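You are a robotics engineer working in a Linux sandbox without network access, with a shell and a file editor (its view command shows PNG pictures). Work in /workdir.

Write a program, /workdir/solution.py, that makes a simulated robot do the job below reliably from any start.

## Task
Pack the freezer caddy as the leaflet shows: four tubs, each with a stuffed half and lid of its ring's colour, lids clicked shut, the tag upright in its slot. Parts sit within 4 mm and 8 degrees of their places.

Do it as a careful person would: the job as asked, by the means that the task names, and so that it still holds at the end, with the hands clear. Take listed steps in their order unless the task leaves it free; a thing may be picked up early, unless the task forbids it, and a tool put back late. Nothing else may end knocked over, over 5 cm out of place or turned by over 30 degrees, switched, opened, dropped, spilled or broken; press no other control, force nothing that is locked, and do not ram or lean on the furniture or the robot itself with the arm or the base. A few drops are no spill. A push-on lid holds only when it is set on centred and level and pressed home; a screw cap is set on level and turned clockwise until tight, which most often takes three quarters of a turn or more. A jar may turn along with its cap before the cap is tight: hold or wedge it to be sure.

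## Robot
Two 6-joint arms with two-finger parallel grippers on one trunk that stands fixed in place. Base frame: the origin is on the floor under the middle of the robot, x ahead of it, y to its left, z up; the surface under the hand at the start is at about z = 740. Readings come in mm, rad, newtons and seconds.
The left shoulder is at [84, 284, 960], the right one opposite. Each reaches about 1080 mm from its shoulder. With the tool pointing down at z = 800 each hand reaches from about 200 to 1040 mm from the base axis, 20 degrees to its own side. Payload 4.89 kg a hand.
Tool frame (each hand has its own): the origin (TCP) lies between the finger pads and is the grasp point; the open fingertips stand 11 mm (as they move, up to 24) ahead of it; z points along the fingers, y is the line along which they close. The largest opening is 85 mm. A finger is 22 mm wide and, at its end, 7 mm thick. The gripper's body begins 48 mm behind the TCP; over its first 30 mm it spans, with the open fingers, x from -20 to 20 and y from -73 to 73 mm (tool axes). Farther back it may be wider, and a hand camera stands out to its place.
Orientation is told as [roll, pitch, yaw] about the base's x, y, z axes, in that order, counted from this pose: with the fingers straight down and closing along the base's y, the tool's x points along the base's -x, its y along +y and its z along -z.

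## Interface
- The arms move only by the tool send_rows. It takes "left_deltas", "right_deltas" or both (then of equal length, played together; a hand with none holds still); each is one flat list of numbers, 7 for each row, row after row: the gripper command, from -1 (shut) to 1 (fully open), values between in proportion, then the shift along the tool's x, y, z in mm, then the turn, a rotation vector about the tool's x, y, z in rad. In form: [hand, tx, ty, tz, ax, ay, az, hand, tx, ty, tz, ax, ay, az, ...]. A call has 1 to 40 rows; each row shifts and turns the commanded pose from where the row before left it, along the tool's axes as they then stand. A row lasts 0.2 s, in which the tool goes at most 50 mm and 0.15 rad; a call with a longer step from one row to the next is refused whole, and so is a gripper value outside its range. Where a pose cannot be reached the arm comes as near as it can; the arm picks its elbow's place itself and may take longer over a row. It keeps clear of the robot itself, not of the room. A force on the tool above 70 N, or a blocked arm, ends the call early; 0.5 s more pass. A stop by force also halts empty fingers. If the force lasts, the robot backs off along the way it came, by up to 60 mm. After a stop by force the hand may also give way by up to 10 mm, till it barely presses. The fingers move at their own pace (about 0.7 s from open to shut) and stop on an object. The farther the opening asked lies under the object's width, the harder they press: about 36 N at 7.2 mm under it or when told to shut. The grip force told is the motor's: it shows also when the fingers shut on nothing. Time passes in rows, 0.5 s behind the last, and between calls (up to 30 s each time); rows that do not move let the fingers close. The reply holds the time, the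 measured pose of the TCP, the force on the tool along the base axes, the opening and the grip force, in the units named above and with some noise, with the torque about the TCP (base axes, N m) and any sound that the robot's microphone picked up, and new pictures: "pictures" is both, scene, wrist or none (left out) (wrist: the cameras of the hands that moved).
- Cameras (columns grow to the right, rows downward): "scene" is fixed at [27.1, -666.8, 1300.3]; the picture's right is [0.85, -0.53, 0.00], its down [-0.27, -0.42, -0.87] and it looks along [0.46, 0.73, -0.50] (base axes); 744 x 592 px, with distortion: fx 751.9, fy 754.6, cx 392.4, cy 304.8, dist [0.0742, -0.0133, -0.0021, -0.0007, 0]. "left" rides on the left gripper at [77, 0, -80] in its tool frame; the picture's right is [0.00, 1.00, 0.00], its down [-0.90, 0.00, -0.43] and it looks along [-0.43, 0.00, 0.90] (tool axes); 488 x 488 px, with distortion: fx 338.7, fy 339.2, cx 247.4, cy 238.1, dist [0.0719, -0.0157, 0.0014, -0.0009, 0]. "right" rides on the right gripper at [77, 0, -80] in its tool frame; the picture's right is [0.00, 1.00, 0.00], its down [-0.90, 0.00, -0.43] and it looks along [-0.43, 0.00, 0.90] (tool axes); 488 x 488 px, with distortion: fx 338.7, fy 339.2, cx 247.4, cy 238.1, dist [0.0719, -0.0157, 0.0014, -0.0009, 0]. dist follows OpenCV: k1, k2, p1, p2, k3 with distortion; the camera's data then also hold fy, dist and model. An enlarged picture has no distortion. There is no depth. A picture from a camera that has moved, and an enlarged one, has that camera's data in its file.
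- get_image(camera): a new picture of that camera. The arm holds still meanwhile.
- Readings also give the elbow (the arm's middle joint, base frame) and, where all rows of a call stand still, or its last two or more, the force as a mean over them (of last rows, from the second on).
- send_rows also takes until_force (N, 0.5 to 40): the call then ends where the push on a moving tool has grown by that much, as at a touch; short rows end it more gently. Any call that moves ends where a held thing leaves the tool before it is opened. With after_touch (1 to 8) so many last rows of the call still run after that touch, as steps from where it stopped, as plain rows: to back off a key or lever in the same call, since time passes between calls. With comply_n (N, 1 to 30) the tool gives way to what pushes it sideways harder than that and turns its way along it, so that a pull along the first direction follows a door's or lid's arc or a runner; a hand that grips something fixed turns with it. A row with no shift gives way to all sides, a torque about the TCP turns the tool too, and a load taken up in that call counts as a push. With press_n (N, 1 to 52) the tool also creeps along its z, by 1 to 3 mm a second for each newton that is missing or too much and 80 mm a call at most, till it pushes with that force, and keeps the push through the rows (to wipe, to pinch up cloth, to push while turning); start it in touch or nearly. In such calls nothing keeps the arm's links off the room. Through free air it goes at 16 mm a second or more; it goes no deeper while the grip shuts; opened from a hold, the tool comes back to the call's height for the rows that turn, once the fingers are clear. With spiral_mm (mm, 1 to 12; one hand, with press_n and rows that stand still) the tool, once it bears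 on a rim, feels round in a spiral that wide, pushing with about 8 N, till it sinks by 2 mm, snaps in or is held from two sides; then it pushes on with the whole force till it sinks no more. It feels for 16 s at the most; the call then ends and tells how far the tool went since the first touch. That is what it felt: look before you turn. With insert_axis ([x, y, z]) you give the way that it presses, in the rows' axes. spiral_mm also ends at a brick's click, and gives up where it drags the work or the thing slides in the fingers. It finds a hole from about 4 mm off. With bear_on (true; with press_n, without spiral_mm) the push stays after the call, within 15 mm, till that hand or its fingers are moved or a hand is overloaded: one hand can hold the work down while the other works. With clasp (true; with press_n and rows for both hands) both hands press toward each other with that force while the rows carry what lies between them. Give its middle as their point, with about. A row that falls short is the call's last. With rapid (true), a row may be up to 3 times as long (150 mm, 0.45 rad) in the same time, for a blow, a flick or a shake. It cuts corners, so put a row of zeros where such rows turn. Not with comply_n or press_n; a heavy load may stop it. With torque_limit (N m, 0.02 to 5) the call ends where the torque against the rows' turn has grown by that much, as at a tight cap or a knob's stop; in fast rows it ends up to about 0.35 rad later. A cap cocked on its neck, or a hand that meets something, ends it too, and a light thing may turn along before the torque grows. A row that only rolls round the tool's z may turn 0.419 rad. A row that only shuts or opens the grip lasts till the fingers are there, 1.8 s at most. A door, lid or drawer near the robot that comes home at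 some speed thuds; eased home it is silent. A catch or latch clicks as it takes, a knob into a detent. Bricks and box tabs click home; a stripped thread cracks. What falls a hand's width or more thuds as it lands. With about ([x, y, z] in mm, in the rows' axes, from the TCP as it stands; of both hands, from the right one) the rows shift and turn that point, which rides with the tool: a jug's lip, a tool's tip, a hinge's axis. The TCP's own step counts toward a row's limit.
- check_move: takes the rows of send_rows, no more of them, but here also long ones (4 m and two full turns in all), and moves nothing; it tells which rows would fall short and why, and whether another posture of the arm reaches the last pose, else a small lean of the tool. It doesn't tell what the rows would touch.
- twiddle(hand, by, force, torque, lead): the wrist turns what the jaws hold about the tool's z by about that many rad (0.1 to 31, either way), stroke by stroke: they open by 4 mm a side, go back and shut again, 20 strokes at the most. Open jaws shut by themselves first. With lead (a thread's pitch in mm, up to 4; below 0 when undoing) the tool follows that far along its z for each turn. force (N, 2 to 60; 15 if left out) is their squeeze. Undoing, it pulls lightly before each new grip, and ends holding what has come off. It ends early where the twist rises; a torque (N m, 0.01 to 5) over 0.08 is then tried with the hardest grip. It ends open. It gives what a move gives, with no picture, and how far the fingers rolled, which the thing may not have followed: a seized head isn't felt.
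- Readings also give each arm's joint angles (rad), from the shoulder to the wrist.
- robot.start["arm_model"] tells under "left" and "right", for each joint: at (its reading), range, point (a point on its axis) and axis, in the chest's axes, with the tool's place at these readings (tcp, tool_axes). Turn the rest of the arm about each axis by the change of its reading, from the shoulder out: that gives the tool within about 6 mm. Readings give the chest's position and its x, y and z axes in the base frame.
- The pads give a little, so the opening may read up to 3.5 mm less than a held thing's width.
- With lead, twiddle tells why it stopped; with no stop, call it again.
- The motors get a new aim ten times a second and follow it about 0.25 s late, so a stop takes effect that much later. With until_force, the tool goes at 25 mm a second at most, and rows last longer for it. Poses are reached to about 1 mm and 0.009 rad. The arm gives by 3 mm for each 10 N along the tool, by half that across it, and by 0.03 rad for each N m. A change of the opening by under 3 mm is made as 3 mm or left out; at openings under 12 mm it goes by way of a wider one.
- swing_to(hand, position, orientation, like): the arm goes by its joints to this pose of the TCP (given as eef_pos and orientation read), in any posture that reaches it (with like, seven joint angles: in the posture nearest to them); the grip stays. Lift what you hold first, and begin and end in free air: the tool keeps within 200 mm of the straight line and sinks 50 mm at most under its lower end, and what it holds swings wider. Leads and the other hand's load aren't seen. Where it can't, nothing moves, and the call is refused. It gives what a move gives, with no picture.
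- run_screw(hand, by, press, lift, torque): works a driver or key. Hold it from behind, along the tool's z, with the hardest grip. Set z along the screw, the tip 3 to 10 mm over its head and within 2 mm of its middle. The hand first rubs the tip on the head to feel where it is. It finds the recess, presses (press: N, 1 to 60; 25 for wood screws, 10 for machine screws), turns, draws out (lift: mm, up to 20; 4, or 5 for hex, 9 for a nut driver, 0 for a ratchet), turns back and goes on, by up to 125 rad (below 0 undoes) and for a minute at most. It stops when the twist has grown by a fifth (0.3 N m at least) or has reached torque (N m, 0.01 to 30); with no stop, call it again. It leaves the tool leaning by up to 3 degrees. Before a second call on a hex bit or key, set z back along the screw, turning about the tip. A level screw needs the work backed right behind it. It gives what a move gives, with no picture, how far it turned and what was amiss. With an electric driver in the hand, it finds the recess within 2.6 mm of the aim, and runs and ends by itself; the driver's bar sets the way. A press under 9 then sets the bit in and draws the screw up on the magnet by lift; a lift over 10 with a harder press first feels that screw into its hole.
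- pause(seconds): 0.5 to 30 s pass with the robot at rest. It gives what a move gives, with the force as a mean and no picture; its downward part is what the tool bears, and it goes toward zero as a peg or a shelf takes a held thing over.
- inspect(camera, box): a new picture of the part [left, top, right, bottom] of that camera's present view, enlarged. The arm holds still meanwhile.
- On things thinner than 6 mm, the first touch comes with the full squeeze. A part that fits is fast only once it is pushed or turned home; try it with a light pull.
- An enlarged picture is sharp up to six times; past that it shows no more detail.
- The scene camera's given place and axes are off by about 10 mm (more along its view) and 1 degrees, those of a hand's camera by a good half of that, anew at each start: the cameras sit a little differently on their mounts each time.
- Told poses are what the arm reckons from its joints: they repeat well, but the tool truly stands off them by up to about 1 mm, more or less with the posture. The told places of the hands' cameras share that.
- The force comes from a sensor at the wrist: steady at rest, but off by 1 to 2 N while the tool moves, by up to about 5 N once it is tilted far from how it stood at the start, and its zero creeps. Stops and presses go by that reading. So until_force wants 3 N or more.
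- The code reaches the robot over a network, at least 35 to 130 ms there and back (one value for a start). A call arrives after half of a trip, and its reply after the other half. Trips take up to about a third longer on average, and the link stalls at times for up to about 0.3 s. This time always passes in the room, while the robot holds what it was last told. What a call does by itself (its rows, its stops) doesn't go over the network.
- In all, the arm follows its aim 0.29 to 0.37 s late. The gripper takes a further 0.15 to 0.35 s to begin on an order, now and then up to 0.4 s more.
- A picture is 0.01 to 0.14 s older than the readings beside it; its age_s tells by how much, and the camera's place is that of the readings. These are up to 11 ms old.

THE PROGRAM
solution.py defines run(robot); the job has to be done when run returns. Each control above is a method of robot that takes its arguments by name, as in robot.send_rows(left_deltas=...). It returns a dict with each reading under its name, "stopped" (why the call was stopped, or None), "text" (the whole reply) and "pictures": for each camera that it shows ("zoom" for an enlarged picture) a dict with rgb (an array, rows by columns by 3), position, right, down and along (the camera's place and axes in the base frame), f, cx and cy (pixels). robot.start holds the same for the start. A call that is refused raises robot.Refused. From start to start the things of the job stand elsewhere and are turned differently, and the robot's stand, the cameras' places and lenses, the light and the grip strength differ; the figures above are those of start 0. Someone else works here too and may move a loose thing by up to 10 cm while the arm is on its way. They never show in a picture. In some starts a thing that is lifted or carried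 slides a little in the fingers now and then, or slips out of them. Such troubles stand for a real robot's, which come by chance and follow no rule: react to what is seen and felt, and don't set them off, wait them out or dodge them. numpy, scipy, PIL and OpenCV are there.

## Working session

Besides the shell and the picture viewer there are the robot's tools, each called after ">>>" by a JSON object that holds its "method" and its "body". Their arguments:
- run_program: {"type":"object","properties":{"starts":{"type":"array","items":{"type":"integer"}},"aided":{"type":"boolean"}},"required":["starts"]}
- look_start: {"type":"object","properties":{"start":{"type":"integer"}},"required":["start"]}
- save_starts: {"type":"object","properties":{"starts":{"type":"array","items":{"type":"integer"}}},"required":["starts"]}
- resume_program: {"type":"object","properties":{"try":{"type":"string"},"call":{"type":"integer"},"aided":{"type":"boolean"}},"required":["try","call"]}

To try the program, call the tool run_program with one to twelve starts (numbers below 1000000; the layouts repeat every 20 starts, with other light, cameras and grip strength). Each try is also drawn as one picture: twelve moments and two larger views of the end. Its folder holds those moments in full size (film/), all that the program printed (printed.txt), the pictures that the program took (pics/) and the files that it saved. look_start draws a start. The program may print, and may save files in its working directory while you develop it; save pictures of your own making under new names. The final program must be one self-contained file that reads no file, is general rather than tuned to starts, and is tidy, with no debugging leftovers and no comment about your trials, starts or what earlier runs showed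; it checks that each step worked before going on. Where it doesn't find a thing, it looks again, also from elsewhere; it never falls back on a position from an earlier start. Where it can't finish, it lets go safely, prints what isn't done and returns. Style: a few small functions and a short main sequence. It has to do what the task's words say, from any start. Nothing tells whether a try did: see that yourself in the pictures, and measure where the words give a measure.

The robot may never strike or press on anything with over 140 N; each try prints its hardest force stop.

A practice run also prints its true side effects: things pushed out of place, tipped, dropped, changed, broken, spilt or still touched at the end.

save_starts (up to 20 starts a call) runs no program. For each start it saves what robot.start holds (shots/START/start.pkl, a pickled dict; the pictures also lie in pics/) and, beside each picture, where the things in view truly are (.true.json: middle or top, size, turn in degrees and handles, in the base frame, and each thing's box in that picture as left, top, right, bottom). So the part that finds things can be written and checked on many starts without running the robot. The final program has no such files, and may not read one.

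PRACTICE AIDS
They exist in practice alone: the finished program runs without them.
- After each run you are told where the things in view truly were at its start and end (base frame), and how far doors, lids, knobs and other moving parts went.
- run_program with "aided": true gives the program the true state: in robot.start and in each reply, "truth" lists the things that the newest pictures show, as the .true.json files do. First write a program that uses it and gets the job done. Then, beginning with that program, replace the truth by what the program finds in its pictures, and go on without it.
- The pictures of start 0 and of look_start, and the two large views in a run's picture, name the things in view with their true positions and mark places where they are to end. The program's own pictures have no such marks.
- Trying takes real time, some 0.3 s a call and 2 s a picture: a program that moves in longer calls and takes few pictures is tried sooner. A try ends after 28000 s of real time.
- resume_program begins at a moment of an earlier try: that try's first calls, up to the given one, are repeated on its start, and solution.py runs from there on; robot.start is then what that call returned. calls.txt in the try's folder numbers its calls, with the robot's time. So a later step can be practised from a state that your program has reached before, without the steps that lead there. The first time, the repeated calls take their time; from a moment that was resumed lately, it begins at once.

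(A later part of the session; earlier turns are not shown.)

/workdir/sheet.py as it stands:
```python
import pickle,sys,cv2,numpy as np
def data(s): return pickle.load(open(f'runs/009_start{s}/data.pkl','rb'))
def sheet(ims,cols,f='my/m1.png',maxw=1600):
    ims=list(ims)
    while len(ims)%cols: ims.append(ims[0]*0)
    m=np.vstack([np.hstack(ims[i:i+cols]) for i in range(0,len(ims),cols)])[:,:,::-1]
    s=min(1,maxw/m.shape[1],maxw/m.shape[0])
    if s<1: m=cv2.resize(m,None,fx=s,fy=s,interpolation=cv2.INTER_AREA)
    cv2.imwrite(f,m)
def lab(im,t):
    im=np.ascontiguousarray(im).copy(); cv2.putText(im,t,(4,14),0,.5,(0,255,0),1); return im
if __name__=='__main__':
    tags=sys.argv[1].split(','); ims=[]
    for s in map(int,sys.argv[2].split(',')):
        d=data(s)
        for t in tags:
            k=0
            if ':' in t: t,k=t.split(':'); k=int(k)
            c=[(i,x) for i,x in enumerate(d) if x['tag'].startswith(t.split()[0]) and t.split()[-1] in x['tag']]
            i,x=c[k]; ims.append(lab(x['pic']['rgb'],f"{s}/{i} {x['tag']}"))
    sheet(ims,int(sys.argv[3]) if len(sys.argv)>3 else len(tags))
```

```bash
cd /workdir && cat -n main.py | sed -n 1,380p
```

```text
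     1	"""Pack the freezer caddy: the tag, four tubs, four stuffed halves, four lids.
     2	
     3	Things are found in the hand cameras' pictures by matching outlines of known size. Units are mm,
     4	rad and N. A pose is (x, y, z, yaw) of a thing's top outline in the base frame.
     5	"""
     6	from dataclasses import dataclass
     7	
     8	import cv2
     9	import numpy as np
    10	from scipy.optimize import least_squares
    11	from scipy.spatial.transform import Rotation
    12	
    13	UP = np.array([0.0, 0.0, 1.0])
    14	FINGERS_DOWN = Rotation.from_matrix(np.diag([-1.0, 1.0, -1.0]))
    15	PLATE_Z = 766.0     # top of the caddy
    16	CARRY_Z = 905.0     # at this height a held thing clears all that lies on the table
    17	LOOKOUT_Z = 1120.0  # at this height the hand also clears the leaflet
    18	
    19	# Places on the caddy, from the middle of its four rings.
    20	WELLS = np.array([[-55.0, 54.0], [55.0, 54.0], [-55.0, -54.0], [55.0, -54.0]])
    21	SLOT = np.array([0.0, -125.0])
    22	
    23	# Where a hand stands to look: for the caddy in the base frame, else from the caddy's middle.
    24	CADDY_LOOKOUTS = [(450, 0), (450, 200), (450, -200), (650, 0), (330, 0)]
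    25	TRAY_LOOKOUTS = [(-80, 330), (40, 270), (-160, 400), (-100, 150)]
    26	CALIBRATION_VIEWS = [(-20, -90, 1000, 0), (-20, 90, 1000, 0), (0, 25, 950, -1.5),
    27	                     (-20, 0, 900, 0), (0, -25, 950, 1.5)]
    28	
    29	
    30	class Trouble(Exception):
    31	    """A step cannot go on."""
    32	
    33	
    34	def turned(points, yaw):
    35	    """Points (x, y, ...) turned about the vertical."""
    36	    out = np.array(points, float)
    37	    x, y = out[..., 0].copy(), out[..., 1].copy()
    38	    out[..., 0] = np.cos(yaw) * x - np.sin(yaw) * y
    39	    out[..., 1] = np.sin(yaw) * x + np.cos(yaw) * y
    40	    return out
    41	
    42	
    43	def nearest_turn(yaw, wanted, period=np.pi):
    44	    """Of all turns alike to yaw, the one nearest to the wanted one."""
    45	    return yaw + period * np.round((wanted - yaw) / period)
    46	
    47	
    48	def apart(a, b):
    49	    """Distance in plan."""
    50	    return np.hypot(a[0] - b[0], a[1] - b[1])
    51	
    52	
    53	# ---------------------------------------------------------------------------------------- seeing
    54	
    55	class View:
    56	    """A hand camera's picture; mount corrects the camera's told place and axes."""
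    57	
    58	    def __init__(self, picture, mount):
    59	        self.picture = picture
    60	        self.rgb = cv2.GaussianBlur(picture['rgb'].astype(np.float32), (0, 0), 0.7)
    61	        red, green, blue = np.moveaxis(self.rgb, -1, 0)
    62	        self.warmth = (red - blue) / (red + green + blue + 20)
    63	        self.light = np.log(red + green + 20)
    64	        self.set_mount(mount)
    65	
    66	    def set_mount(self, mount):
    67	        told = self.picture
    68	        axes = Rotation.from_matrix(np.array([told['right'], told['down'], told['along']]).T)
    69	        self.position = told['position'] + axes.apply(mount[:3])
    70	        self.axes = (axes * Rotation.from_rotvec(mount[3:])).as_matrix()
    71	
    72	    def sample(self, image, points):
    73	        """The image's values at a grid of base-frame points; NaN outside the picture."""
    74	        lens = self.picture
    75	        k1, k2, p1, p2, _ = lens['dist']
    76	        local = (points - self.position) @ self.axes
    77	        x, y = local[..., 0] / local[..., 2], local[..., 1] / local[..., 2]
    78	        r2 = np.minimum(x * x + y * y, 2)
    79	        radial = 1 + k1 * r2 + k2 * r2 * r2
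    80	        u = lens['f'] * (x * radial + 2 * p1 * x * y + p2 * (r2 + 2 * x * x)) + lens['cx']
    81	        v = lens['fy'] * (y * radial + p1 * (r2 + 2 * y * y) + 2 * p2 * x * y) + lens['cy']
    82	        return cv2.remap(image, u.astype(np.float32), v.astype(np.float32), cv2.INTER_LINEAR,
    83	                         borderValue=(np.nan,) * 4)
    84	
    85	
    86	def oval(a, b, z=0.0, power=2.0, count=60, centre=(0, 0), hole=False):
    87	    """Edge points (x, y, z, normal x, normal y) of an oval; normals point out of the material."""
    88	    angle = np.linspace(0, 2 * np.pi, count, endpoint=False)
    89	    normals = np.c_[np.cos(angle), np.sin(angle)]
    90	    dual = power / (power - 1)
    91	    share = np.abs(normals * (a, b)) ** dual
    92	    xy = np.sign(normals) * (a, b) * (share / share.sum(1, keepdims=True)) ** (1 / power)
    93	    return np.c_[xy + centre, np.full(count, z), -normals if hole else normals]
    94	
    95	
    96	def band(inner, outer, **options):
    97	    """Edge points of a flat ring."""
    98	    return np.r_[oval(outer, outer, **options), oval(inner, inner, hole=True, **options)]
    99	
   100	
   101	def bar(length, width):
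   102	    """Edge points of a thin strip along x."""
   103	    sides = [(x, side * width / 2, 0, 0, side) for side in (-1, 1)
   104	             for x in np.linspace(-0.47, 0.47, 24) * length]
   105	    ends = [(end * length / 2, y, 0, end, 0) for end in (-1, 1)
   106	            for y in np.linspace(-0.2, 0.2, 12) * width]
   107	    return np.array(sides + ends)
   108	
   109	
   110	class Shape:
   111	    """An outline within which a picture's channel is higher, by about contrast, than without.
   112	
   113	    levels: its edge points at one or more heights; turns: the yaws that look different;
   114	    facing: edges that face the camera by more than this slope merge with a wall and are left out.
   115	    """
   116	
   117	    def __init__(self, levels, channel, contrast, turns=(0.0,), facing=np.inf):
   118	        self.levels = np.array(levels)
   119	        self.channel, self.contrast, self.turns, self.facing = channel, contrast, turns, facing
   120	
   121	    def outline(self, view, pose):
   122	        """The edge points that the camera sees outermost, and their normals."""
   123	        points = turned(self.levels[..., :3], pose[3]) + pose[:3]
   124	        normals = turned(np.pad(self.levels[0, :, 3:], ((0, 0), (0, 1))), pose[3])
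   125	        rays = points - view.position
   126	        slopes = (rays * normals).sum(-1) / -rays[..., 2]
   127	        clear = slopes[0] > -self.facing
   128	        return points[slopes.argmax(0), np.arange(len(normals))][clear], normals[clear]
   129	
   130	    def step(self, view, points, across):
   131	        """The channel's drop across points, as a share of the expected contrast."""
   132	        image = getattr(view, self.channel)
   133	        drop = view.sample(image, points - across) - view.sample(image, points + across)
   134	        return drop / self.contrast
   135	
   136	    def match(self, view, pose, shifts):
   137	        """For each shift of the pose, how well the picture shows the outline there (0 to 1)."""
   138	        points, normals = self.outline(view, pose)
   139	        step = np.clip(self.step(view, points + shifts[:, None], 1.4 * normals), -1, 1)
   140	        return np.nansum(step, 1) / np.maximum(np.isfinite(step).sum(1), len(points) / 3)
   141	
   142	    def edges(self, view, pose, reach):
   143	        """The outline's points that have an edge within reach, their normals, the edges' offsets."""
   144	        points, normals = self.outline(view, pose)
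   145	        offsets = np.arange(-reach, reach + 0.01, 0.2)
   146	        lines = points[:, None] + normals[:, None] * offsets[:, None]
   147	        step = np.nan_to_num(self.step(view, lines, normals[:, None]))
   148	        best = step.argmax(1)
   149	        seen = (step.max(1) > 0.4) & (best > 0) & (best < len(offsets) - 1)
   150	        return points[seen], normals[seen], offsets[best[seen]]
   151	
   152	    def fit(self, view, pose, reach=6, free_z=False):
   153	        """The pose near the given one that fits the picture best, and how well it fits."""
   154	        pose = np.array(pose, float)
   155	        shifts = np.mgrid[-reach:reach + 1, -reach:reach + 1, :1].reshape(3, -1).T
   156	        merit = self.match(view, pose, shifts) - 0.003 * np.linalg.norm(shifts, axis=1)
   157	        pose[:3] += shifts[merit.argmax()]
   158	        for span in (4, 3, 1.6):
   159	            points, normals, offsets = self.edges(view, pose, span)
   160	            rays, arms = points - view.position, points - pose[:3]
   161	            rise = (rays * normals).sum(1) / -rays[:, 2] * free_z
   162	            spin = arms[:, 0] * normals[:, 1] - arms[:, 1] * normals[:, 0]
   163	            effect, change = np.c_[normals[:, :2], rise, spin], np.zeros(4)
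   164	            for scale in (span / 2, span / 4, 0.5, 0.5):
   165	                weighted = effect.T / (1 + ((effect @ change - offsets) / scale) ** 2)
   166	                damping = np.diag([0.05, 0.05, 0.05, 5])
   167	                change = np.linalg.solve(weighted @ effect + damping, weighted @ offsets)
   168	            pose += change
   169	        return pose, self.match(view, pose, np.zeros((1, 3)))[0]
   170	
   171	    def search(self, view, z, least, half=300, cell=1.5):
   172	        """Rough poses, best first, at which the outline shows at height z below the camera."""
   173	        marks = self.levels[0, ::2]
   174	        size, pad = int(2 * half / cell), int(np.hypot(*marks[:, :2].T).max() / cell) + 4
   175	        axis = (np.arange(size + 2 * pad) - pad) * cell - half
   176	        x, y = view.position[0] + 140 + axis, view.position[1] + axis
   177	        grid = np.stack(np.meshgrid(x, y, z, indexing='ij'), -1)[:, :, 0]
   178	        plan = view.sample(getattr(view, self.channel), grid) / self.contrast
   179	
   180	        def shifted(point):
   181	            i, j = np.rint(point / cell).astype(int) + pad
   182	            return plan[i:i + size, j:j + size]
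   183	
   184	        scores = np.zeros((len(self.turns), size, size), np.float32)
   185	        for score, yaw in zip(scores, self.turns):
   186	            for point, across in zip(turned(marks[:, :2], yaw), 2 * turned(marks[:, 3:], yaw)):
   187	                step = shifted(point - across) - shifted(point + across)
   188	                score += np.nan_to_num(np.clip(step, -1, 1)) / len(marks)
   189	        best, poses = scores.max(0), []
   190	        while best.max() > least:
   191	            i, j = np.unravel_index(best.argmax(), best.shape)
   192	            poses.append(np.r_[grid[i + pad, j + pad], self.turns[scores[:, i, j].argmax()]])
   193	            cv2.circle(best, (int(j), int(i)), int(40 / cell), 0, -1)
   194	        return poses
   195	
   196	
   197	RING = Shape([band(46.8, 52.2)], 'warmth', 0.2)
   198	RINGS = Shape([np.concatenate([band(46.8, 52.2, count=24, centre=well) for well in WELLS])],
   199	              'warmth', 0.2, np.radians(np.arange(0, 90, 2.5)))
   200	
   201	
   202	def colour_of(view, shape, pose):
   203	    """'red' or 'orange', from just inside the outline."""
   204	    points, normals = shape.outline(view, pose)
   205	    red, green, blue = np.nanmedian(view.sample(view.rgb, (points - 2 * normals)[None])[0], 0)
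   206	    return 'orange' if green - blue > 0.25 * (red - blue) else 'red'
   207	
   208	
   209	def stands_free(view, pose):
   210	    """Whether the same ground lies on both sides of a strip, unlike at a tray's edge."""
   211	    flanks = np.stack(np.meshgrid(np.linspace(-30, 30, 13), (-18, 18), 0), -1)[:, :, 0]
   212	    left, right = np.median(view.sample(view.warmth, pose[:3] + turned(flanks, pose[3])), 1)
   213	    return abs(left - right) < 0.1
   214	
   215	
   216	def slot_turn(view, pose):
   217	    """Of the four yaws that fit the rings, the one that has the white tab around the slot."""
   218	    tab = np.stack(np.meshgrid(np.linspace(-40, 40, 17), SLOT[1] + np.array([-9, -6, 5, 7]), 0), -1)[:, :, 0]
   219	    yaws = pose[3] + np.arange(4) * np.pi / 2
   220	    light = [np.median(np.nan_to_num(view.sample(view.light, pose[:3] + turned(tab, yaw))))
   221	             for yaw in yaws]
   222	    return yaws[np.argmax(light)]
   223	
   224	
   225	def fit_mount(views, caddy):
   226	    """The camera's mount, the caddy's pose and the misfit, from several views of the rings."""
   227	    mount = np.zeros(6)
   228	    for reach in (14, 4):
   229	        sightings = []
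   230	        for view in views:
   231	            view.set_mount(mount)
   232	            pose, score = RINGS.fit(view, caddy, reach)
   233	            points, normals, offsets = RINGS.edges(view, pose, 2)
   234	            if score < 0.3:
   235	                return mount, caddy, np.inf
   236	            rays = (points + normals * offsets[:, None] - view.position) @ view.axes
   237	            sightings.append((rays, turned(points - pose[:3], -pose[3]), turned(normals, -pose[3])))
   238	
   239	        def misses(x):
   240	            out = []
   241	            for view, (rays, marks, normals), blur in zip(views, sightings, x[9:]):
   242	                view.set_mount(x[:6])
   243	                rays = rays @ view.axes.T
   244	                hits = view.position + rays * (PLATE_Z - view.position[2]) / rays[:, 2:]
   245	                hits = turned(hits - (x[6], x[7], PLATE_Z), -x[8])
   246	                out.append(((hits - marks) * normals).sum(1) - blur)
   247	            return np.concatenate(out)
   248	
   249	        guess = np.r_[mount, caddy[[0, 1, 3]], np.zeros(len(views))]
   250	        best = least_squares(misses, guess, loss='soft_l1', f_scale=0.5, x_scale='jac')
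   251	        mount, caddy = best.x[:6], np.array([best.x[6], best.x[7], PLATE_Z, best.x[8]])
   252	    return mount, caddy, best.fun.std()
   253	
   254	
   255	# ----------------------------------------------------------------------------------------- parts
   256	
   257	@dataclass(eq=False)
   258	class Part:
   259	    name: str
   260	    shape: Shape
   261	    least: float     # search score from which it counts as found
   262	    tray_z: float    # height of its outline where it is supplied
   263	    seat_z: float    # and in its place
   264	    grip_z: float    # height of the TCP over the outline
   265	    clear: float     # height over its seat at which it is lined up
   266	    wide: float      # opening to take it from a tray
   267	    narrow: float    # opening within the caddy
   268	    shut: float      # opening asked to hold it
   269	    held: tuple      # range of the opening while it is held
   270	    touch: float     # force that ends a move down
   271	    slack: float     # how far it may be seen from where it should be
   272	    wall: float = 0  # a tub is pinched by its wall, this far from its axis
   273	    lean: float = 0  # with the hand leaning as the wall does
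   274	
   275	    def hand(self, pose, yaw, side):
   276	        """Position and angles of the hand that holds the part at pose, on the given side."""
   277	        position = pose[:3] + turned((0, side * self.wall, self.grip_z), yaw)
   278	        return position, np.array([-side * self.lean, 0, yaw])
   279	
   280	
   281	TAG = Part('tag', Shape([bar(70, 3)], 'light', 0.6, np.radians(np.arange(-90, 90, 4)), 0.15),
   282	           least=0.45, tray_z=800, seat_z=804, grip_z=1, clear=26,
   283	           wide=25, narrow=20, shut=0, held=(1.5, 6), touch=7, slack=10)
   284	TUB = Part('tub', Shape([band(43.5, 46.5, count=48)], 'light', 0.06),
   285	           least=0.65, tray_z=795.2, seat_z=796.2, grip_z=4.8, clear=30,
   286	           wide=24, narrow=16, shut=0, held=(1.8, 9), touch=5, slack=5, wall=44, lean=0.095)
   287	HALF = Part('half', Shape([np.r_[oval(31.6, 25.3, power=2.4), oval(26.8, 20.8, power=2.3, hole=True)]],
   288	                          'warmth', 0.15, np.radians(np.arange(-90, 90, 15)), 0.2),
   289	            least=0.45, tray_z=773, seat_z=778, grip_z=13, clear=55,
   290	            wide=66, narrow=53, shut=49, held=(48, 55), touch=3, slack=3)
   291	LID = Part('lid', Shape([oval(50.2, 50.2, z, count=72) for z in (0, -7.5)], 'warmth', 0.15),
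   292	           least=0.62, tray_z=752.8, seat_z=798.8, grip_z=27.2, clear=22,
   293	           wide=50, narrow=45, shut=0, held=(20, 27), touch=4, slack=5)
   294	
   295	
   296	def spot_parts(view, part, colour=None):
   297	    """Poses of the parts of one kind, and colour if given, that a lookout's picture shows."""
   298	    poses = part.shape.search(view, part.tray_z, part.least)
   299	    return [part.shape.fit(view, pose, 2)[0] for pose in poses
   300	            if (colour is None or colour_of(view, part.shape, pose) == colour)
   301	            and (part is not TAG or stands_free(view, pose))]
   302	
   303	
   304	def roomy_turn(tub, side, others):
   305	    """The hand's yaw that leaves the finger outside a tub room from the things around it."""
   306	    def room(yaw):
   307	        finger = tub[:2] + turned((0, side * 70), yaw)
   308	        gaps = [apart(finger, other) - 47 for other in others if apart(tub, other) > 30]
   309	        return min(gaps + [18]) - 3 * abs(yaw)
   310	    return max(np.linspace(-1.5, 1.5, 13), key=room)
   311	
   312	
   313	# ---------------------------------------------------------------------------------------- moving
   314	
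   315	class Arm:
   316	    """One arm with its gripper and camera. Every move starts from the measured pose."""
   317	
   318	    def __init__(self, robot, name, side):
   319	        self.robot, self.name, self.side = robot, name, side
   320	        self.reply, self.width = robot.start, 85
   321	        self.mount = np.zeros(6)
   322	        self.caddy = None  # each arm reckons a little differently, so each has its own
   323	
   324	    def read(self, what):
   325	        return np.array(self.reply[f'{self.name}_{what}'])
   326	
   327	    @property
   328	    def position(self):
   329	        return self.read('eef_pos')
   330	
   331	    def rows(self, position, angles, step):
   332	        """Rows along a straight line to a pose, and a still one to settle."""
   333	        way, was = position - self.position, self.read('orientation')
   334	        count = int(max(np.linalg.norm(way) / step, np.linalg.norm(angles - was) / 0.13)) + 1
   335	        frames = Rotation.from_euler('xyz', np.linspace(was, angles, count + 1)) * FINGERS_DOWN
   336	        back = frames[:-1].inv()
   337	        rows = np.zeros((count + 1, 7))
   338	        rows[:, 0] = self.width / 42.5 - 1
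   339	        rows[:-1, 1:] = np.c_[back.apply(way / count), (back * frames[1:]).as_rotvec()]
   340	        return {f'{self.name}_deltas': rows.ravel().tolist()}
   341	
   342	    def play(self, position, angles, step=45, **options):
   343	        """Make one move; tell whether a touch ended it."""
   344	        self.reply = self.robot.send_rows(**self.rows(position, angles, step), **options)
   345	        stop = self.reply['stopped']
   346	        touched = bool(stop) and 'left the tool' not in stop
   347	        if touched and 'until_force' not in options:
   348	            raise Trouble(stop)
   349	        return touched
   350	
   351	    def go(self, position, angles=(0, 0, 0), within=5.0):
   352	        """Move through free air, correcting what is left over; tell whether it got about there."""
   353	        position, angles = np.array(position, float), np.array(angles, float)
   354	        for _ in range(4):
   355	            self.play(position, angles)
   356	            miss = np.linalg.norm((self.position - position) * (1, 1, 0.4))
   357	            if miss < within:
   358	                break
   359	        return miss < within + 2
   360	
   361	    def shift(self, height, step=45, **options):
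   362	        """Move straight up or down."""
   363	        return self.play(self.position + height * UP, self.read('orientation'), step, **options)
   364	
   365	    def rise(self, z=CARRY_Z):
   366	        for _ in range(2):
   367	            if self.position[2] < z - 5:
   368	                self.shift(z - self.position[2], 25)
   369	
   370	    def lower(self, z, force):
   371	        """Go down gently to z or to a touch; tell whether it touched."""
   372	        drop = z - self.position[2]
   373	        return self.shift(drop, max(5, -drop / 38), until_force=force)
   374	
   375	    def grip(self, width):
   376	        self.width = width
   377	        self.shift(0)
   378	        if self.reply['stopped']:
   379	            self.shift(0)
   380	
```

```bash
cd /workdir && cat -n main.py | sed -n 380,800p; cat dbg.py
```

```text
   380	
   381	    def holds(self, part):
   382	        """Whether the fingers are on the part; a doubtful reading is taken again."""
   383	        for _ in range(2):
   384	            if part.held[0] < self.read('opening') < part.held[1] and self.read('grip_force') > 1.5:
   385	                return True
   386	            self.reply = self.robot.pause(seconds=0.6)
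   387	        return False
   388	
   389	    def let_go(self, width):
   390	        self.grip(width)
   391	        self.shift(25, 8)
   392	        self.rise(self.position[2] + 40)
   393	
   394	    def reaches(self, position, angles):
   395	        return 'fall short' not in self.robot.check_move(**self.rows(position, angles, 200))['text']
   396	
   397	    def look(self):
   398	        return View(self.robot.get_image(camera=self.name)['pictures'][self.name], self.mount)
   399	
   400	
   401	# --------------------------------------------------------------------------------------- packing
   402	
   403	class Packer:
   404	    """Works with one arm at a time while the other waits high over its own side."""
   405	
   406	    def __init__(self, robot):
   407	        self.arm, self.idle = Arm(robot, 'right', -1), Arm(robot, 'left', 1)
   408	        self.colours = []
   409	
   410	    def park(self, arm):
   411	        x, y = (430, 50) if arm.caddy is None else arm.caddy[:2]
   412	        arm.rise()
   413	        arm.go((x + 20, y + 400 * arm.side, LOOKOUT_Z + 60))
   414	
   415	    def change_arms(self):
   416	        self.park(self.arm)
   417	        self.arm, self.idle = self.idle, self.arm
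   418	
   419	    def find_caddy(self):
   420	        """Search for the rings, then confirm them from straight above."""
   421	        arm = self.arm
   422	        arm.rise()
   423	        known = [] if arm.caddy is None else [arm.caddy[:2] - (40, 0)]
   424	        for stand in known + CADDY_LOOKOUTS:
   425	            for _ in range(3):
   426	                arm.go((*stand, LOOKOUT_Z - 50))
   427	                view = arm.look()
   428	                poses = RINGS.search(view, PLATE_Z, 0.22, cell=2)
   429	                if not poses:
   430	                    break
   431	                if apart(poses[0], np.add(stand, (40, 0))) < 30:
   432	                    pose = RINGS.fit(view, poses[0])[0]
   433	                    pose[3] = (nearest_turn(pose[3], arm.caddy[3], np.pi / 2) if known
   434	                               else slot_turn(view, pose))
   435	                    arm.caddy = self.idle.caddy = pose
   436	                    return view
   437	                stand = poses[0][:2] - (40, 0)
   438	        raise Trouble('the caddy is not to be seen')
   439	
   440	    def calibrate(self):
   441	        """Learn how the working arm's camera sits, from views of the caddy's rings."""
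   442	        arm = self.arm
   443	        for _ in range(3):
   444	            views = []
   445	            for x, y, z, yaw in CALIBRATION_VIEWS:
   446	                arm.go((arm.caddy[0] + x, arm.caddy[1] + y, z), (0, 0, yaw))
   447	                views.append(arm.look())
   448	            mount, caddy, misfit = fit_mount(views, arm.caddy)
   449	            if misfit < 0.6:
   450	                arm.mount, arm.caddy = mount, caddy
   451	                return
   452	            print('The views of the caddy disagree; looking again.')
   453	            self.find_caddy()
   454	        raise Trouble(f'the {arm.name} camera could not be calibrated')
   455	
   456	    def survey(self):
   457	        """Find the caddy, read its rings' colours and calibrate both cameras."""
   458	        for arm in (self.arm, self.idle):
   459	            arm.rise(LOOKOUT_Z)
   460	        self.park(self.idle)
   461	        view = self.find_caddy()
   462	        self.colours = [colour_of(view, RING, self.seat(TUB, well) - (0, 0, TUB.seat_z - PLATE_Z, 0))
   463	                        for well in WELLS]
   464	        self.change_arms()
   465	        self.calibrate()
   466	        self.change_arms()
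   467	        self.calibrate()
   468	
   469	    def seat(self, part, spot):
   470	        """The pose that a part is to have at a spot on the caddy."""
   471	        caddy = self.arm.caddy
   472	        return np.r_[caddy[:2] + turned(spot, caddy[3]), part.seat_z, caddy[3]]
   473	
   474	    def find(self, part, colour, avoid):
   475	        """A loose part's pose and the picture that shows it, searching both sides of the caddy."""
   476	        for x, y in TRAY_LOOKOUTS:
   477	            for turn in range(2):
   478	                if turn:
   479	                    self.change_arms()
   480	                arm = self.arm
   481	                arm.rise()
   482	                arm.go((arm.caddy[0] + x, arm.caddy[1] + y * arm.side, LOOKOUT_Z))
   483	                view = arm.look()
   484	                poses = [pose for pose in spot_parts(view, part, colour) if apart(pose, arm.caddy) > 135]
   485	                if poses:
   486	                    return min(poses, key=lambda pose: sum(apart(pose, p) < 8 for p in avoid)), view
   487	        raise Trouble(f'no loose {part.name} is to be seen')
   488	
   489	    def pick(self, part, pose, yaw, side, width):
   490	        """Take the part near pose; give the hand's pose at the grip, or None."""
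   491	        if not self.arm.reaches(*part.hand(pose, yaw, side)):
   492	            self.change_arms()
   493	        arm = self.arm
   494	        arm.width = width
   495	        position, angles = part.hand(pose, yaw, side)
   496	        arm.go(position + 65 * UP, angles)
   497	        pose, score = part.shape.fit(arm.look(), pose)
   498	        if score < 0.45:
   499	            return None
   500	        if part in (TAG, HALF):
   501	            yaw = nearest_turn(pose[3], yaw)
   502	        position, angles = part.hand(pose, yaw, side)
   503	        if not arm.go(position + 35 * UP, angles, 0.6) or arm.lower(position[2], part.touch + 1):
   504	            return None
   505	        seen, score = part.shape.fit(arm.look(), pose)
   506	        if score < 0.25 or apart(seen, pose) > part.slack or arm.position[2] > position[2] + 4:
   507	            return None
   508	        arm.grip(part.shut)
   509	        arm.rise(position[2] + 65)
   510	        return (position, angles) if arm.holds(part) else None
   511	
   512	    def aim(self, part, spot, side):
   513	        """Look past the held part at its place; give the pose to set it at and the hand's yaw."""
   514	        arm = self.arm
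   515	        arm.rise()
   516	        for _ in range(3):
   517	            goal = self.seat(part, spot)
   518	            yaw = nearest_turn(goal[3], -arm.side * np.pi / 2) if part in (TAG, HALF) else 0
   519	            position, angles = part.hand(goal, yaw, side)
   520	            arm.go((*position[:2] + turned((55, 0), yaw), CARRY_Z), angles)
   521	            if part in (TAG, TUB):
   522	                caddy, score = RINGS.fit(arm.look(), arm.caddy)
   523	                if score > 0.33:
   524	                    arm.caddy = caddy
   525	                    goal = self.seat(part, spot)
   526	                    return goal, nearest_turn(goal[3], yaw) if part is TAG else yaw
   527	            else:
   528	                tub, score = TUB.shape.fit(arm.look(), self.seat(TUB, spot))
   529	                if score > 0.38:
   530	                    goal[:2] = tub[:2] + np.clip(goal[:2] - tub[:2], -0.7, 0.7)
   531	                    return goal, yaw
   532	            print(f'The place for the {part.name} is not where it was; looking again.')
   533	            self.find_caddy()
   534	        raise Trouble(f'the place for the {part.name} is not to be seen')
   535	
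   536	    def line_up(self, part, goal, yaw, side):
   537	        """Hold the part just over goal, allowing for how it sits in the fingers."""
   538	        arm = self.arm
   539	        over = goal + (0, 0, part.clear, 0)
   540	        position, angles = part.hand(over, yaw, side)
   541	        arm.go((*position[:2], CARRY_Z - 25), angles)
   542	        for _ in range(4):
   543	            if not arm.go(position, angles, 0.6) or not arm.holds(part):
   544	                return False
   545	            if part in (TAG, TUB):
   546	                return True
   547	            seen, score = part.shape.fit(arm.look(), over, free_z=True)
   548	            error = over - seen
   549	            if score < 0.3 or apart(seen, arm.position) > part.slack + 1:
   550	                return False
   551	            if part is LID:
   552	                error[3] = 0
   553	            if np.hypot(*error[:2]) < 0.8 and abs(error[2]) < 2 and abs(error[3]) < 0.03:
   554	                break
   555	            position, angles = arm.position + error[:3], angles + error[3] * UP
   556	        return True
   557	
   558	    def set_in(self, part):
   559	        """Lower the lined-up part; tell whether it went home."""
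   560	        arm = self.arm
   561	        home = arm.position[2] - part.clear
   562	        for _ in range(2):
   563	            if not arm.lower(home - 8, part.touch):
   564	                return False
   565	            if arm.position[2] < home + 4:
   566	                return self.press(part)
   567	        return False
   568	
   569	    def press(self, part):
   570	        """Push the tag flat on the slot's floor, or a lid until it clicks."""
   571	        pushed, clicked = 0, False
   572	        while pushed < {TAG: 6, LID: 20}.get(part, 0) and not clicked:
   573	            self.arm.shift(-3.5)
   574	            pushed += 3.5
   575	            clicked = any(sound in self.arm.reply['text'] for sound in ('snap', 'click'))
   576	        if pushed:
   577	            self.arm.shift(pushed - 1.5)
   578	        return clicked or part is not LID
   579	
   580	    def place(self, part, spot, side):
   581	        """Bring the held part home and let go of it; tell whether that worked."""
   582	        arm = self.arm
   583	        for along in (0, 3, -3, 6, -6, 9, -9) if part is TAG else (0, 0, 0):
   584	            goal, yaw = self.aim(part, spot, side)
   585	            goal[:2] += turned((along, 0), goal[3])
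   586	            if not self.line_up(part, goal, yaw, side):
   587	                return False
   588	            if self.set_in(part):
   589	                arm.let_go(part.narrow)
   590	                return True
   591	            print(f'The {part.name} did not go home; trying again.')
   592	        return False
   593	
   594	    def put_back(self, part, position, angles):
   595	        """Set a held part down where it was taken."""
   596	        arm = self.arm
   597	        arm.rise()
   598	        arm.go((*position[:2], CARRY_Z), angles)
   599	        arm.go(position + 45 * UP, angles, 0.6)
   600	        arm.lower(position[2] - 10, part.touch)
   601	        arm.let_go(part.narrow)
   602	
   603	    def examine(self, part, spot, side):
   604	        """The pose of the part that lies at a spot, or None."""
   605	        arm, goal = self.arm, self.seat(part, spot)
   606	        yaw = nearest_turn(goal[3], -arm.side * np.pi / 2) if part in (TAG, HALF) else 0
   607	        position, angles = part.hand(goal, yaw, side)
   608	        for forward in (10, 50):
   609	            arm.rise(CARRY_Z - 15)
   610	            arm.go((*position[:2] + turned((forward, 0), yaw), CARRY_Z - 10), angles)
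   611	            pose, score = part.shape.fit(arm.look(), goal, 9)
   612	            if score > 0.42:
   613	                return pose
   614	        return None
   615	
   616	    def take(self, part, colour, side, tried):
   617	        """Find a loose part and pick it up; give the hand's pose at the grip, or None."""
   618	        pose, view = self.find(part, colour, tried)
   619	        tried.append(pose)
   620	        yaw = nearest_turn(pose[3], 0) if part in (TAG, HALF) else 0
   621	        if part is TUB:
   622	            yaw = roomy_turn(pose, side, spot_parts(view, TUB) + spot_parts(view, HALF))
   623	        return self.pick(part, pose, yaw, side, part.wide)
   624	
   625	    def fill(self, part, spot, colour):
   626	        """Get one part to its spot, mending what goes wrong on the way."""
   627	        side = np.sign(turned(spot, self.arm.caddy[3])[1])
   628	        there, tried = None, []
   629	        for _ in range(7):
   630	            if there is None:
   631	                grip = self.take(part, colour, side, tried)
   632	                if grip is None:
   633	                    print(f'Missed the {part.name}; looking again.')
   634	                    continue
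   635	            else:
   636	                grip = self.pick(part, there, self.arm.read('orientation')[2], side, part.narrow)
   637	            try:
   638	                home = grip is not None and self.place(part, spot, side)
   639	            finally:
   640	                if self.arm.width == part.shut and self.arm.holds(part):
   641	                    self.put_back(part, *grip)
   642	            there, goal = self.examine(part, spot, side), self.seat(part, spot)
   643	            if there is not None and apart(there, goal) < part.slack:
   644	                if (home or part is not LID) and (part is not HALF or abs(there[3] - goal[3]) < 0.09):
   645	                    return
   646	            print(f'The {part.name} is not in its place yet; trying again.')
   647	        raise Trouble(f'the {part.name} could not be placed')
   648	
   649	
   650	def run(robot):
   651	    packer = Packer(robot)
   652	    steps = [(TAG, None)] + [(part, well) for part in (TUB, HALF, LID) for well in range(4)]
   653	    undone, spoilt = list(steps), set()
   654	    try:
   655	        packer.survey()
   656	        for part, well in steps:
   657	            if well in spoilt:
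   658	                continue
   659	            spot = SLOT if part is TAG else WELLS[well]
   660	            try:
   661	                packer.fill(part, spot, packer.colours[well] if part in (HALF, LID) else None)
   662	                undone.remove((part, well))
   663	            except Trouble as why:
   664	                print(f'Giving up on one {part.name}: {why}.')
   665	                spoilt.add(well)
   666	        packer.park(packer.arm)
   667	    except (Trouble, robot.Refused) as why:
   668	        print(f'Stopping: {why}.')
   669	    for part, well in undone:
   670	        print(f'Not done: {part.name}' + ('' if well is None else f' of well {well + 1}'))
   671	    if not undone:
   672	        print('The caddy is packed.')


# ---- development logging
import sys as _sys, pickle as _pickle
_LOG = open('log.txt', 'w'); _DATA = []; _N = [0]
def _l(*a): print(*a, file=_LOG, flush=True)
def _r(x, n=1): return np.round(np.array(x, float), n).tolist()
def _who():
    f = _sys._getframe(2); names = []
    while f and f.f_code.co_name not in ('run', '_run'):
        if f.f_code.co_name in Packer.__dict__ or f.f_code.co_name in ('grip', 'lower', 'let_go', 'rise'): names.append(f.f_code.co_name)
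        f = f.f_back
    return '<'.join(names[:2])
_play = Arm.play
def _p(self, position, angles, step=45, **o):
    try: return _play(self, position, angles, step, **o)
    finally:
        r = self.reply
        extra = [l[:70] for l in r['text'].split('\n') if l.startswith(('stopped', 'heard')) or 'short' in l]
        _l(self.name[0], r['time_s'], _who(), _r(self.position), _r(self.read('orientation'), 3), 'e', _r(self.position - position), 'F', r[self.name + '_ft_force'], 'op', r[self.name + '_opening'], r[self.name + '_grip_force'], extra or '')
Arm.play = _p
_look = Arm.look
def _k(self):
    v = _look(self); _DATA.append(dict(tag=_who(), hand=self.name, pic=v.picture, mount=self.mount, pos=self.position, rpy=self.read('orientation'), caddy=self.caddy, fits=[])); return v
Arm.look = _k
_fit = Shape.fit
def _f(self, view, pose, reach=6, free_z=False):
    p, s = _fit(self, view, pose, reach, free_z)
    if _sys._getframe(1).f_code.co_name != 'fit_mount':
        n = next((q.name for q in (TAG, TUB, HALF, LID) if q.shape is self), 'caddy')
        _l('    FIT', len(_DATA) - 1, _who(), n, _r(p[:3]), round(np.degrees(p[3]), 1), 'd', _r((p - pose)[:3]), round(np.degrees(p[3] - pose[3]), 1), 'q', round(float(s), 2))
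        _DATA[-1]['fits'].append((n, p, s))
    return p, s
Shape.fit = _f
_fm = fit_mount
def fit_mount(views, caddy):
    m, c, e = _fm(views, caddy); _l('    MOUNT', _r(m[:3]), _r(np.degrees(m[3:]), 2), _r(c[:2]), round(np.degrees(c[3]), 2), round(e, 2)); return m, c, e
_print = print
def print(*a, **k):
    _print(*a, **k)
    if 'file' not in k: _print('>>>', *a, file=_LOG, flush=True)
_run = run
def run(robot):
    try: _run(robot)
    finally: _pickle.dump(_DATA, open('data.pkl', 'wb'))
```

View /workdir/start0/pics/000_scene.png

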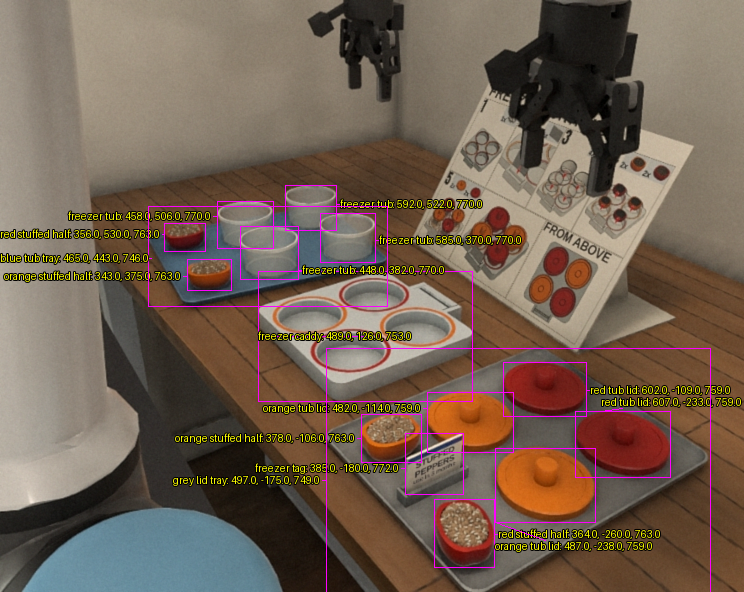

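```bash
cd /workdir && cat ev8.py; ls runs; cat shots/0/pics/*scene*.true.json | head -c 3000
```

```text
import pickle,numpy as np,time
from main import *
from sheet import data
M=pickle.load(open('my/mounts.pkl','rb'))
for s in (0,1,3,4,13,14):
    d=data(s); v=View(d[1]['pic'],np.zeros(6)); t0=time.time()
    p=RINGS.search(v,PLATE_Z,.22,cell=2)[0]; p=RINGS.fit(v,p)[0]; p[3]=slot_turn(v,p)
    print(s,np.round(p[:2]),np.round(np.degrees(p[3])),np.round(np.degrees(M[s,'right'][1][3])),[colour_of(v,RING,np.r_[p[:2]+turned(w,p[3]),PLATE_Z,0]) for w in WELLS],round(time.time()-t0,1))
    m,c,e=fit_mount([View(x['pic'],np.zeros(6)) for x in d[:5]],p); print('  ',np.round(m[:3]-M[s,'right'][0][:3],2),round(e,2))
    for i in (5,10):
        v=View(d[i]['pic'],M[s,d[i]['hand']][0]); t0=time.time()
        print('  ',{(q.name,col):[np.round(p[:2]).astype(int).tolist() for p in spot_parts(v,q,col) if apart(p,c)>135] for q,col in((TAG,None),(TUB,None),(HALF,'red'),(HALF,'orange'),(LID,'red'),(LID,'orange'))},round(time.time()-t0,1))
002_start2
003_start17
004_start2
005_start2
006_start2
007_start2
008_start2
009_start0
009_start1
009_start13
009_start14
009_start3
009_start4
010_start4
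{"time_s": 0.0, "things": [{"name": "freezer caddy", "centre": [489.0, 126.0, 753.0], "size": [230.0, 250.0, 26.0], "yaw": 93.0, "tilt": 0, "foot_top_z": [740.0, 766.0], "box": [258, 271, 472, 401]}, {"name": "freezer tub", "centre": [592.0, 522.0, 770.0], "size": [92.0, 92.0, 52.0], "yaw": -120.0, "tilt": 0, "foot_top_z": [744.0, 796.0], "box": [285, 185, 336, 230]}, {"name": "red stuffed half", "centre": [356.0, 530.0, 763.0], "size": [68.0, 52.0, 39.0], "yaw": 3.0, "tilt": 0, "foot_top_z": [744.0, 783.0], "box": [164, 223, 205, 251]}, {"name": "freezer tub", "centre": [585.0, 370.0, 770.0], "size": [92.0, 92.0, 52.0], "yaw": 160.0, "tilt": 0, "foot_top_z": [744.0, 796.0], "box": [320, 213, 375, 262]}, {"name": "orange stuffed half", "centre": [378.0, -106.0, 763.0], "size": [68.0, 52.0, 39.0], "yaw": -4.0, "tilt": 0, "foot_top_z": [744.0, 783.0], "box": [361, 414, 421, 462]}, {"name": "freezer tub", "centre": [458.0, 506.0, 770.0], "size": [92.0, 92.0, 52.0], "yaw": -95.0, "tilt": 0, "foot_top_z": [744.0, 796.0], "box": [217, 201, 273, 248]}, {"name": "orange stuffed half", "centre": [343.0, 375.0, 763.0], "size": [68.0, 52.0, 39.0], "yaw": -14.0, "tilt": 0, "foot_top_z": [744.0, 783.0], "box": [187, 259, 231, 290]}, {"name": "freezer tub", "centre": [448.0, 382.0, 770.0], "size": [92.0, 92.0, 52.0], "yaw": -95.0, "tilt": 0, "foot_top_z": [744.0, 796.0], "box": [240, 226, 298, 279]}, {"name": "red stuffed half", "centre": [364.0, -260.0, 763.0], "size": [68.0, 52.0, 39.0], "yaw": 72.0, "tilt": 0, "foot_top_z": [744.0, 783.0], "box": [434, 499, 494, 567]}, {"name": "freezer tag", "centre": [385.0, -180.0, 772.0], "size": [70.0, 3.0, 56.0], "yaw": 2.0, "tilt": 0, "foot_top_z": [744.0, 800.0], "box": [405, 433, 463, 494]}, {"name": "red tub lid", "centre": [602.0, -109.0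, 759.0], "size": [101.0, 101.0, 30.0], "yaw": -88.0, "tilt": 0, "foot_top_z": [744.0, 774.0], "box": [503, 362, 586, 416]}, {"name": "orange tub lid", "centre": [482.0, -114.0, 759.0], "size": [101.0, 101.0, 30.0], "yaw": -88.0, "tilt": 0, "foot_top_z": [744.0, 774.0], "box": [427, 392, 513, 452]}, {"name": "orange tub lid", "centre": [487.0, -238.0, 759.0], "size": [101.0, 101.0, 30.0], "yaw": -88.0, "tilt": 0, "foot_top_z": [744.0, 774.0], "box": [495, 448, 595, 522]}, {"name": "red tub lid", "centre": [607.0, -233.0, 759.0], "size": [101.0, 101.0, 30.0], "yaw": -88.0, "tilt": 0, "foot_top_z": [744.0, 774.0], "box": [575, 411, 670, 477]}, {"name": "grey lid tray", "centre": [497.0, -175.0, 749.0], "size": [270.0, 340.0, 18.0], "yaw": -88.0, "tilt": 0, "foot_top_z": [740.0, 758.0], "box": [326, 348, 710, 599]}, {"name": "blue tub tray", "centre": [465.0, 443.0, 746.0], "size": [270.0, 340.0, 12.0], "yaw": -95.0, "tilt": 0, "foot_top_z": [740.0, 752.0], "box": [148, 206, 387, 306]}]}
```

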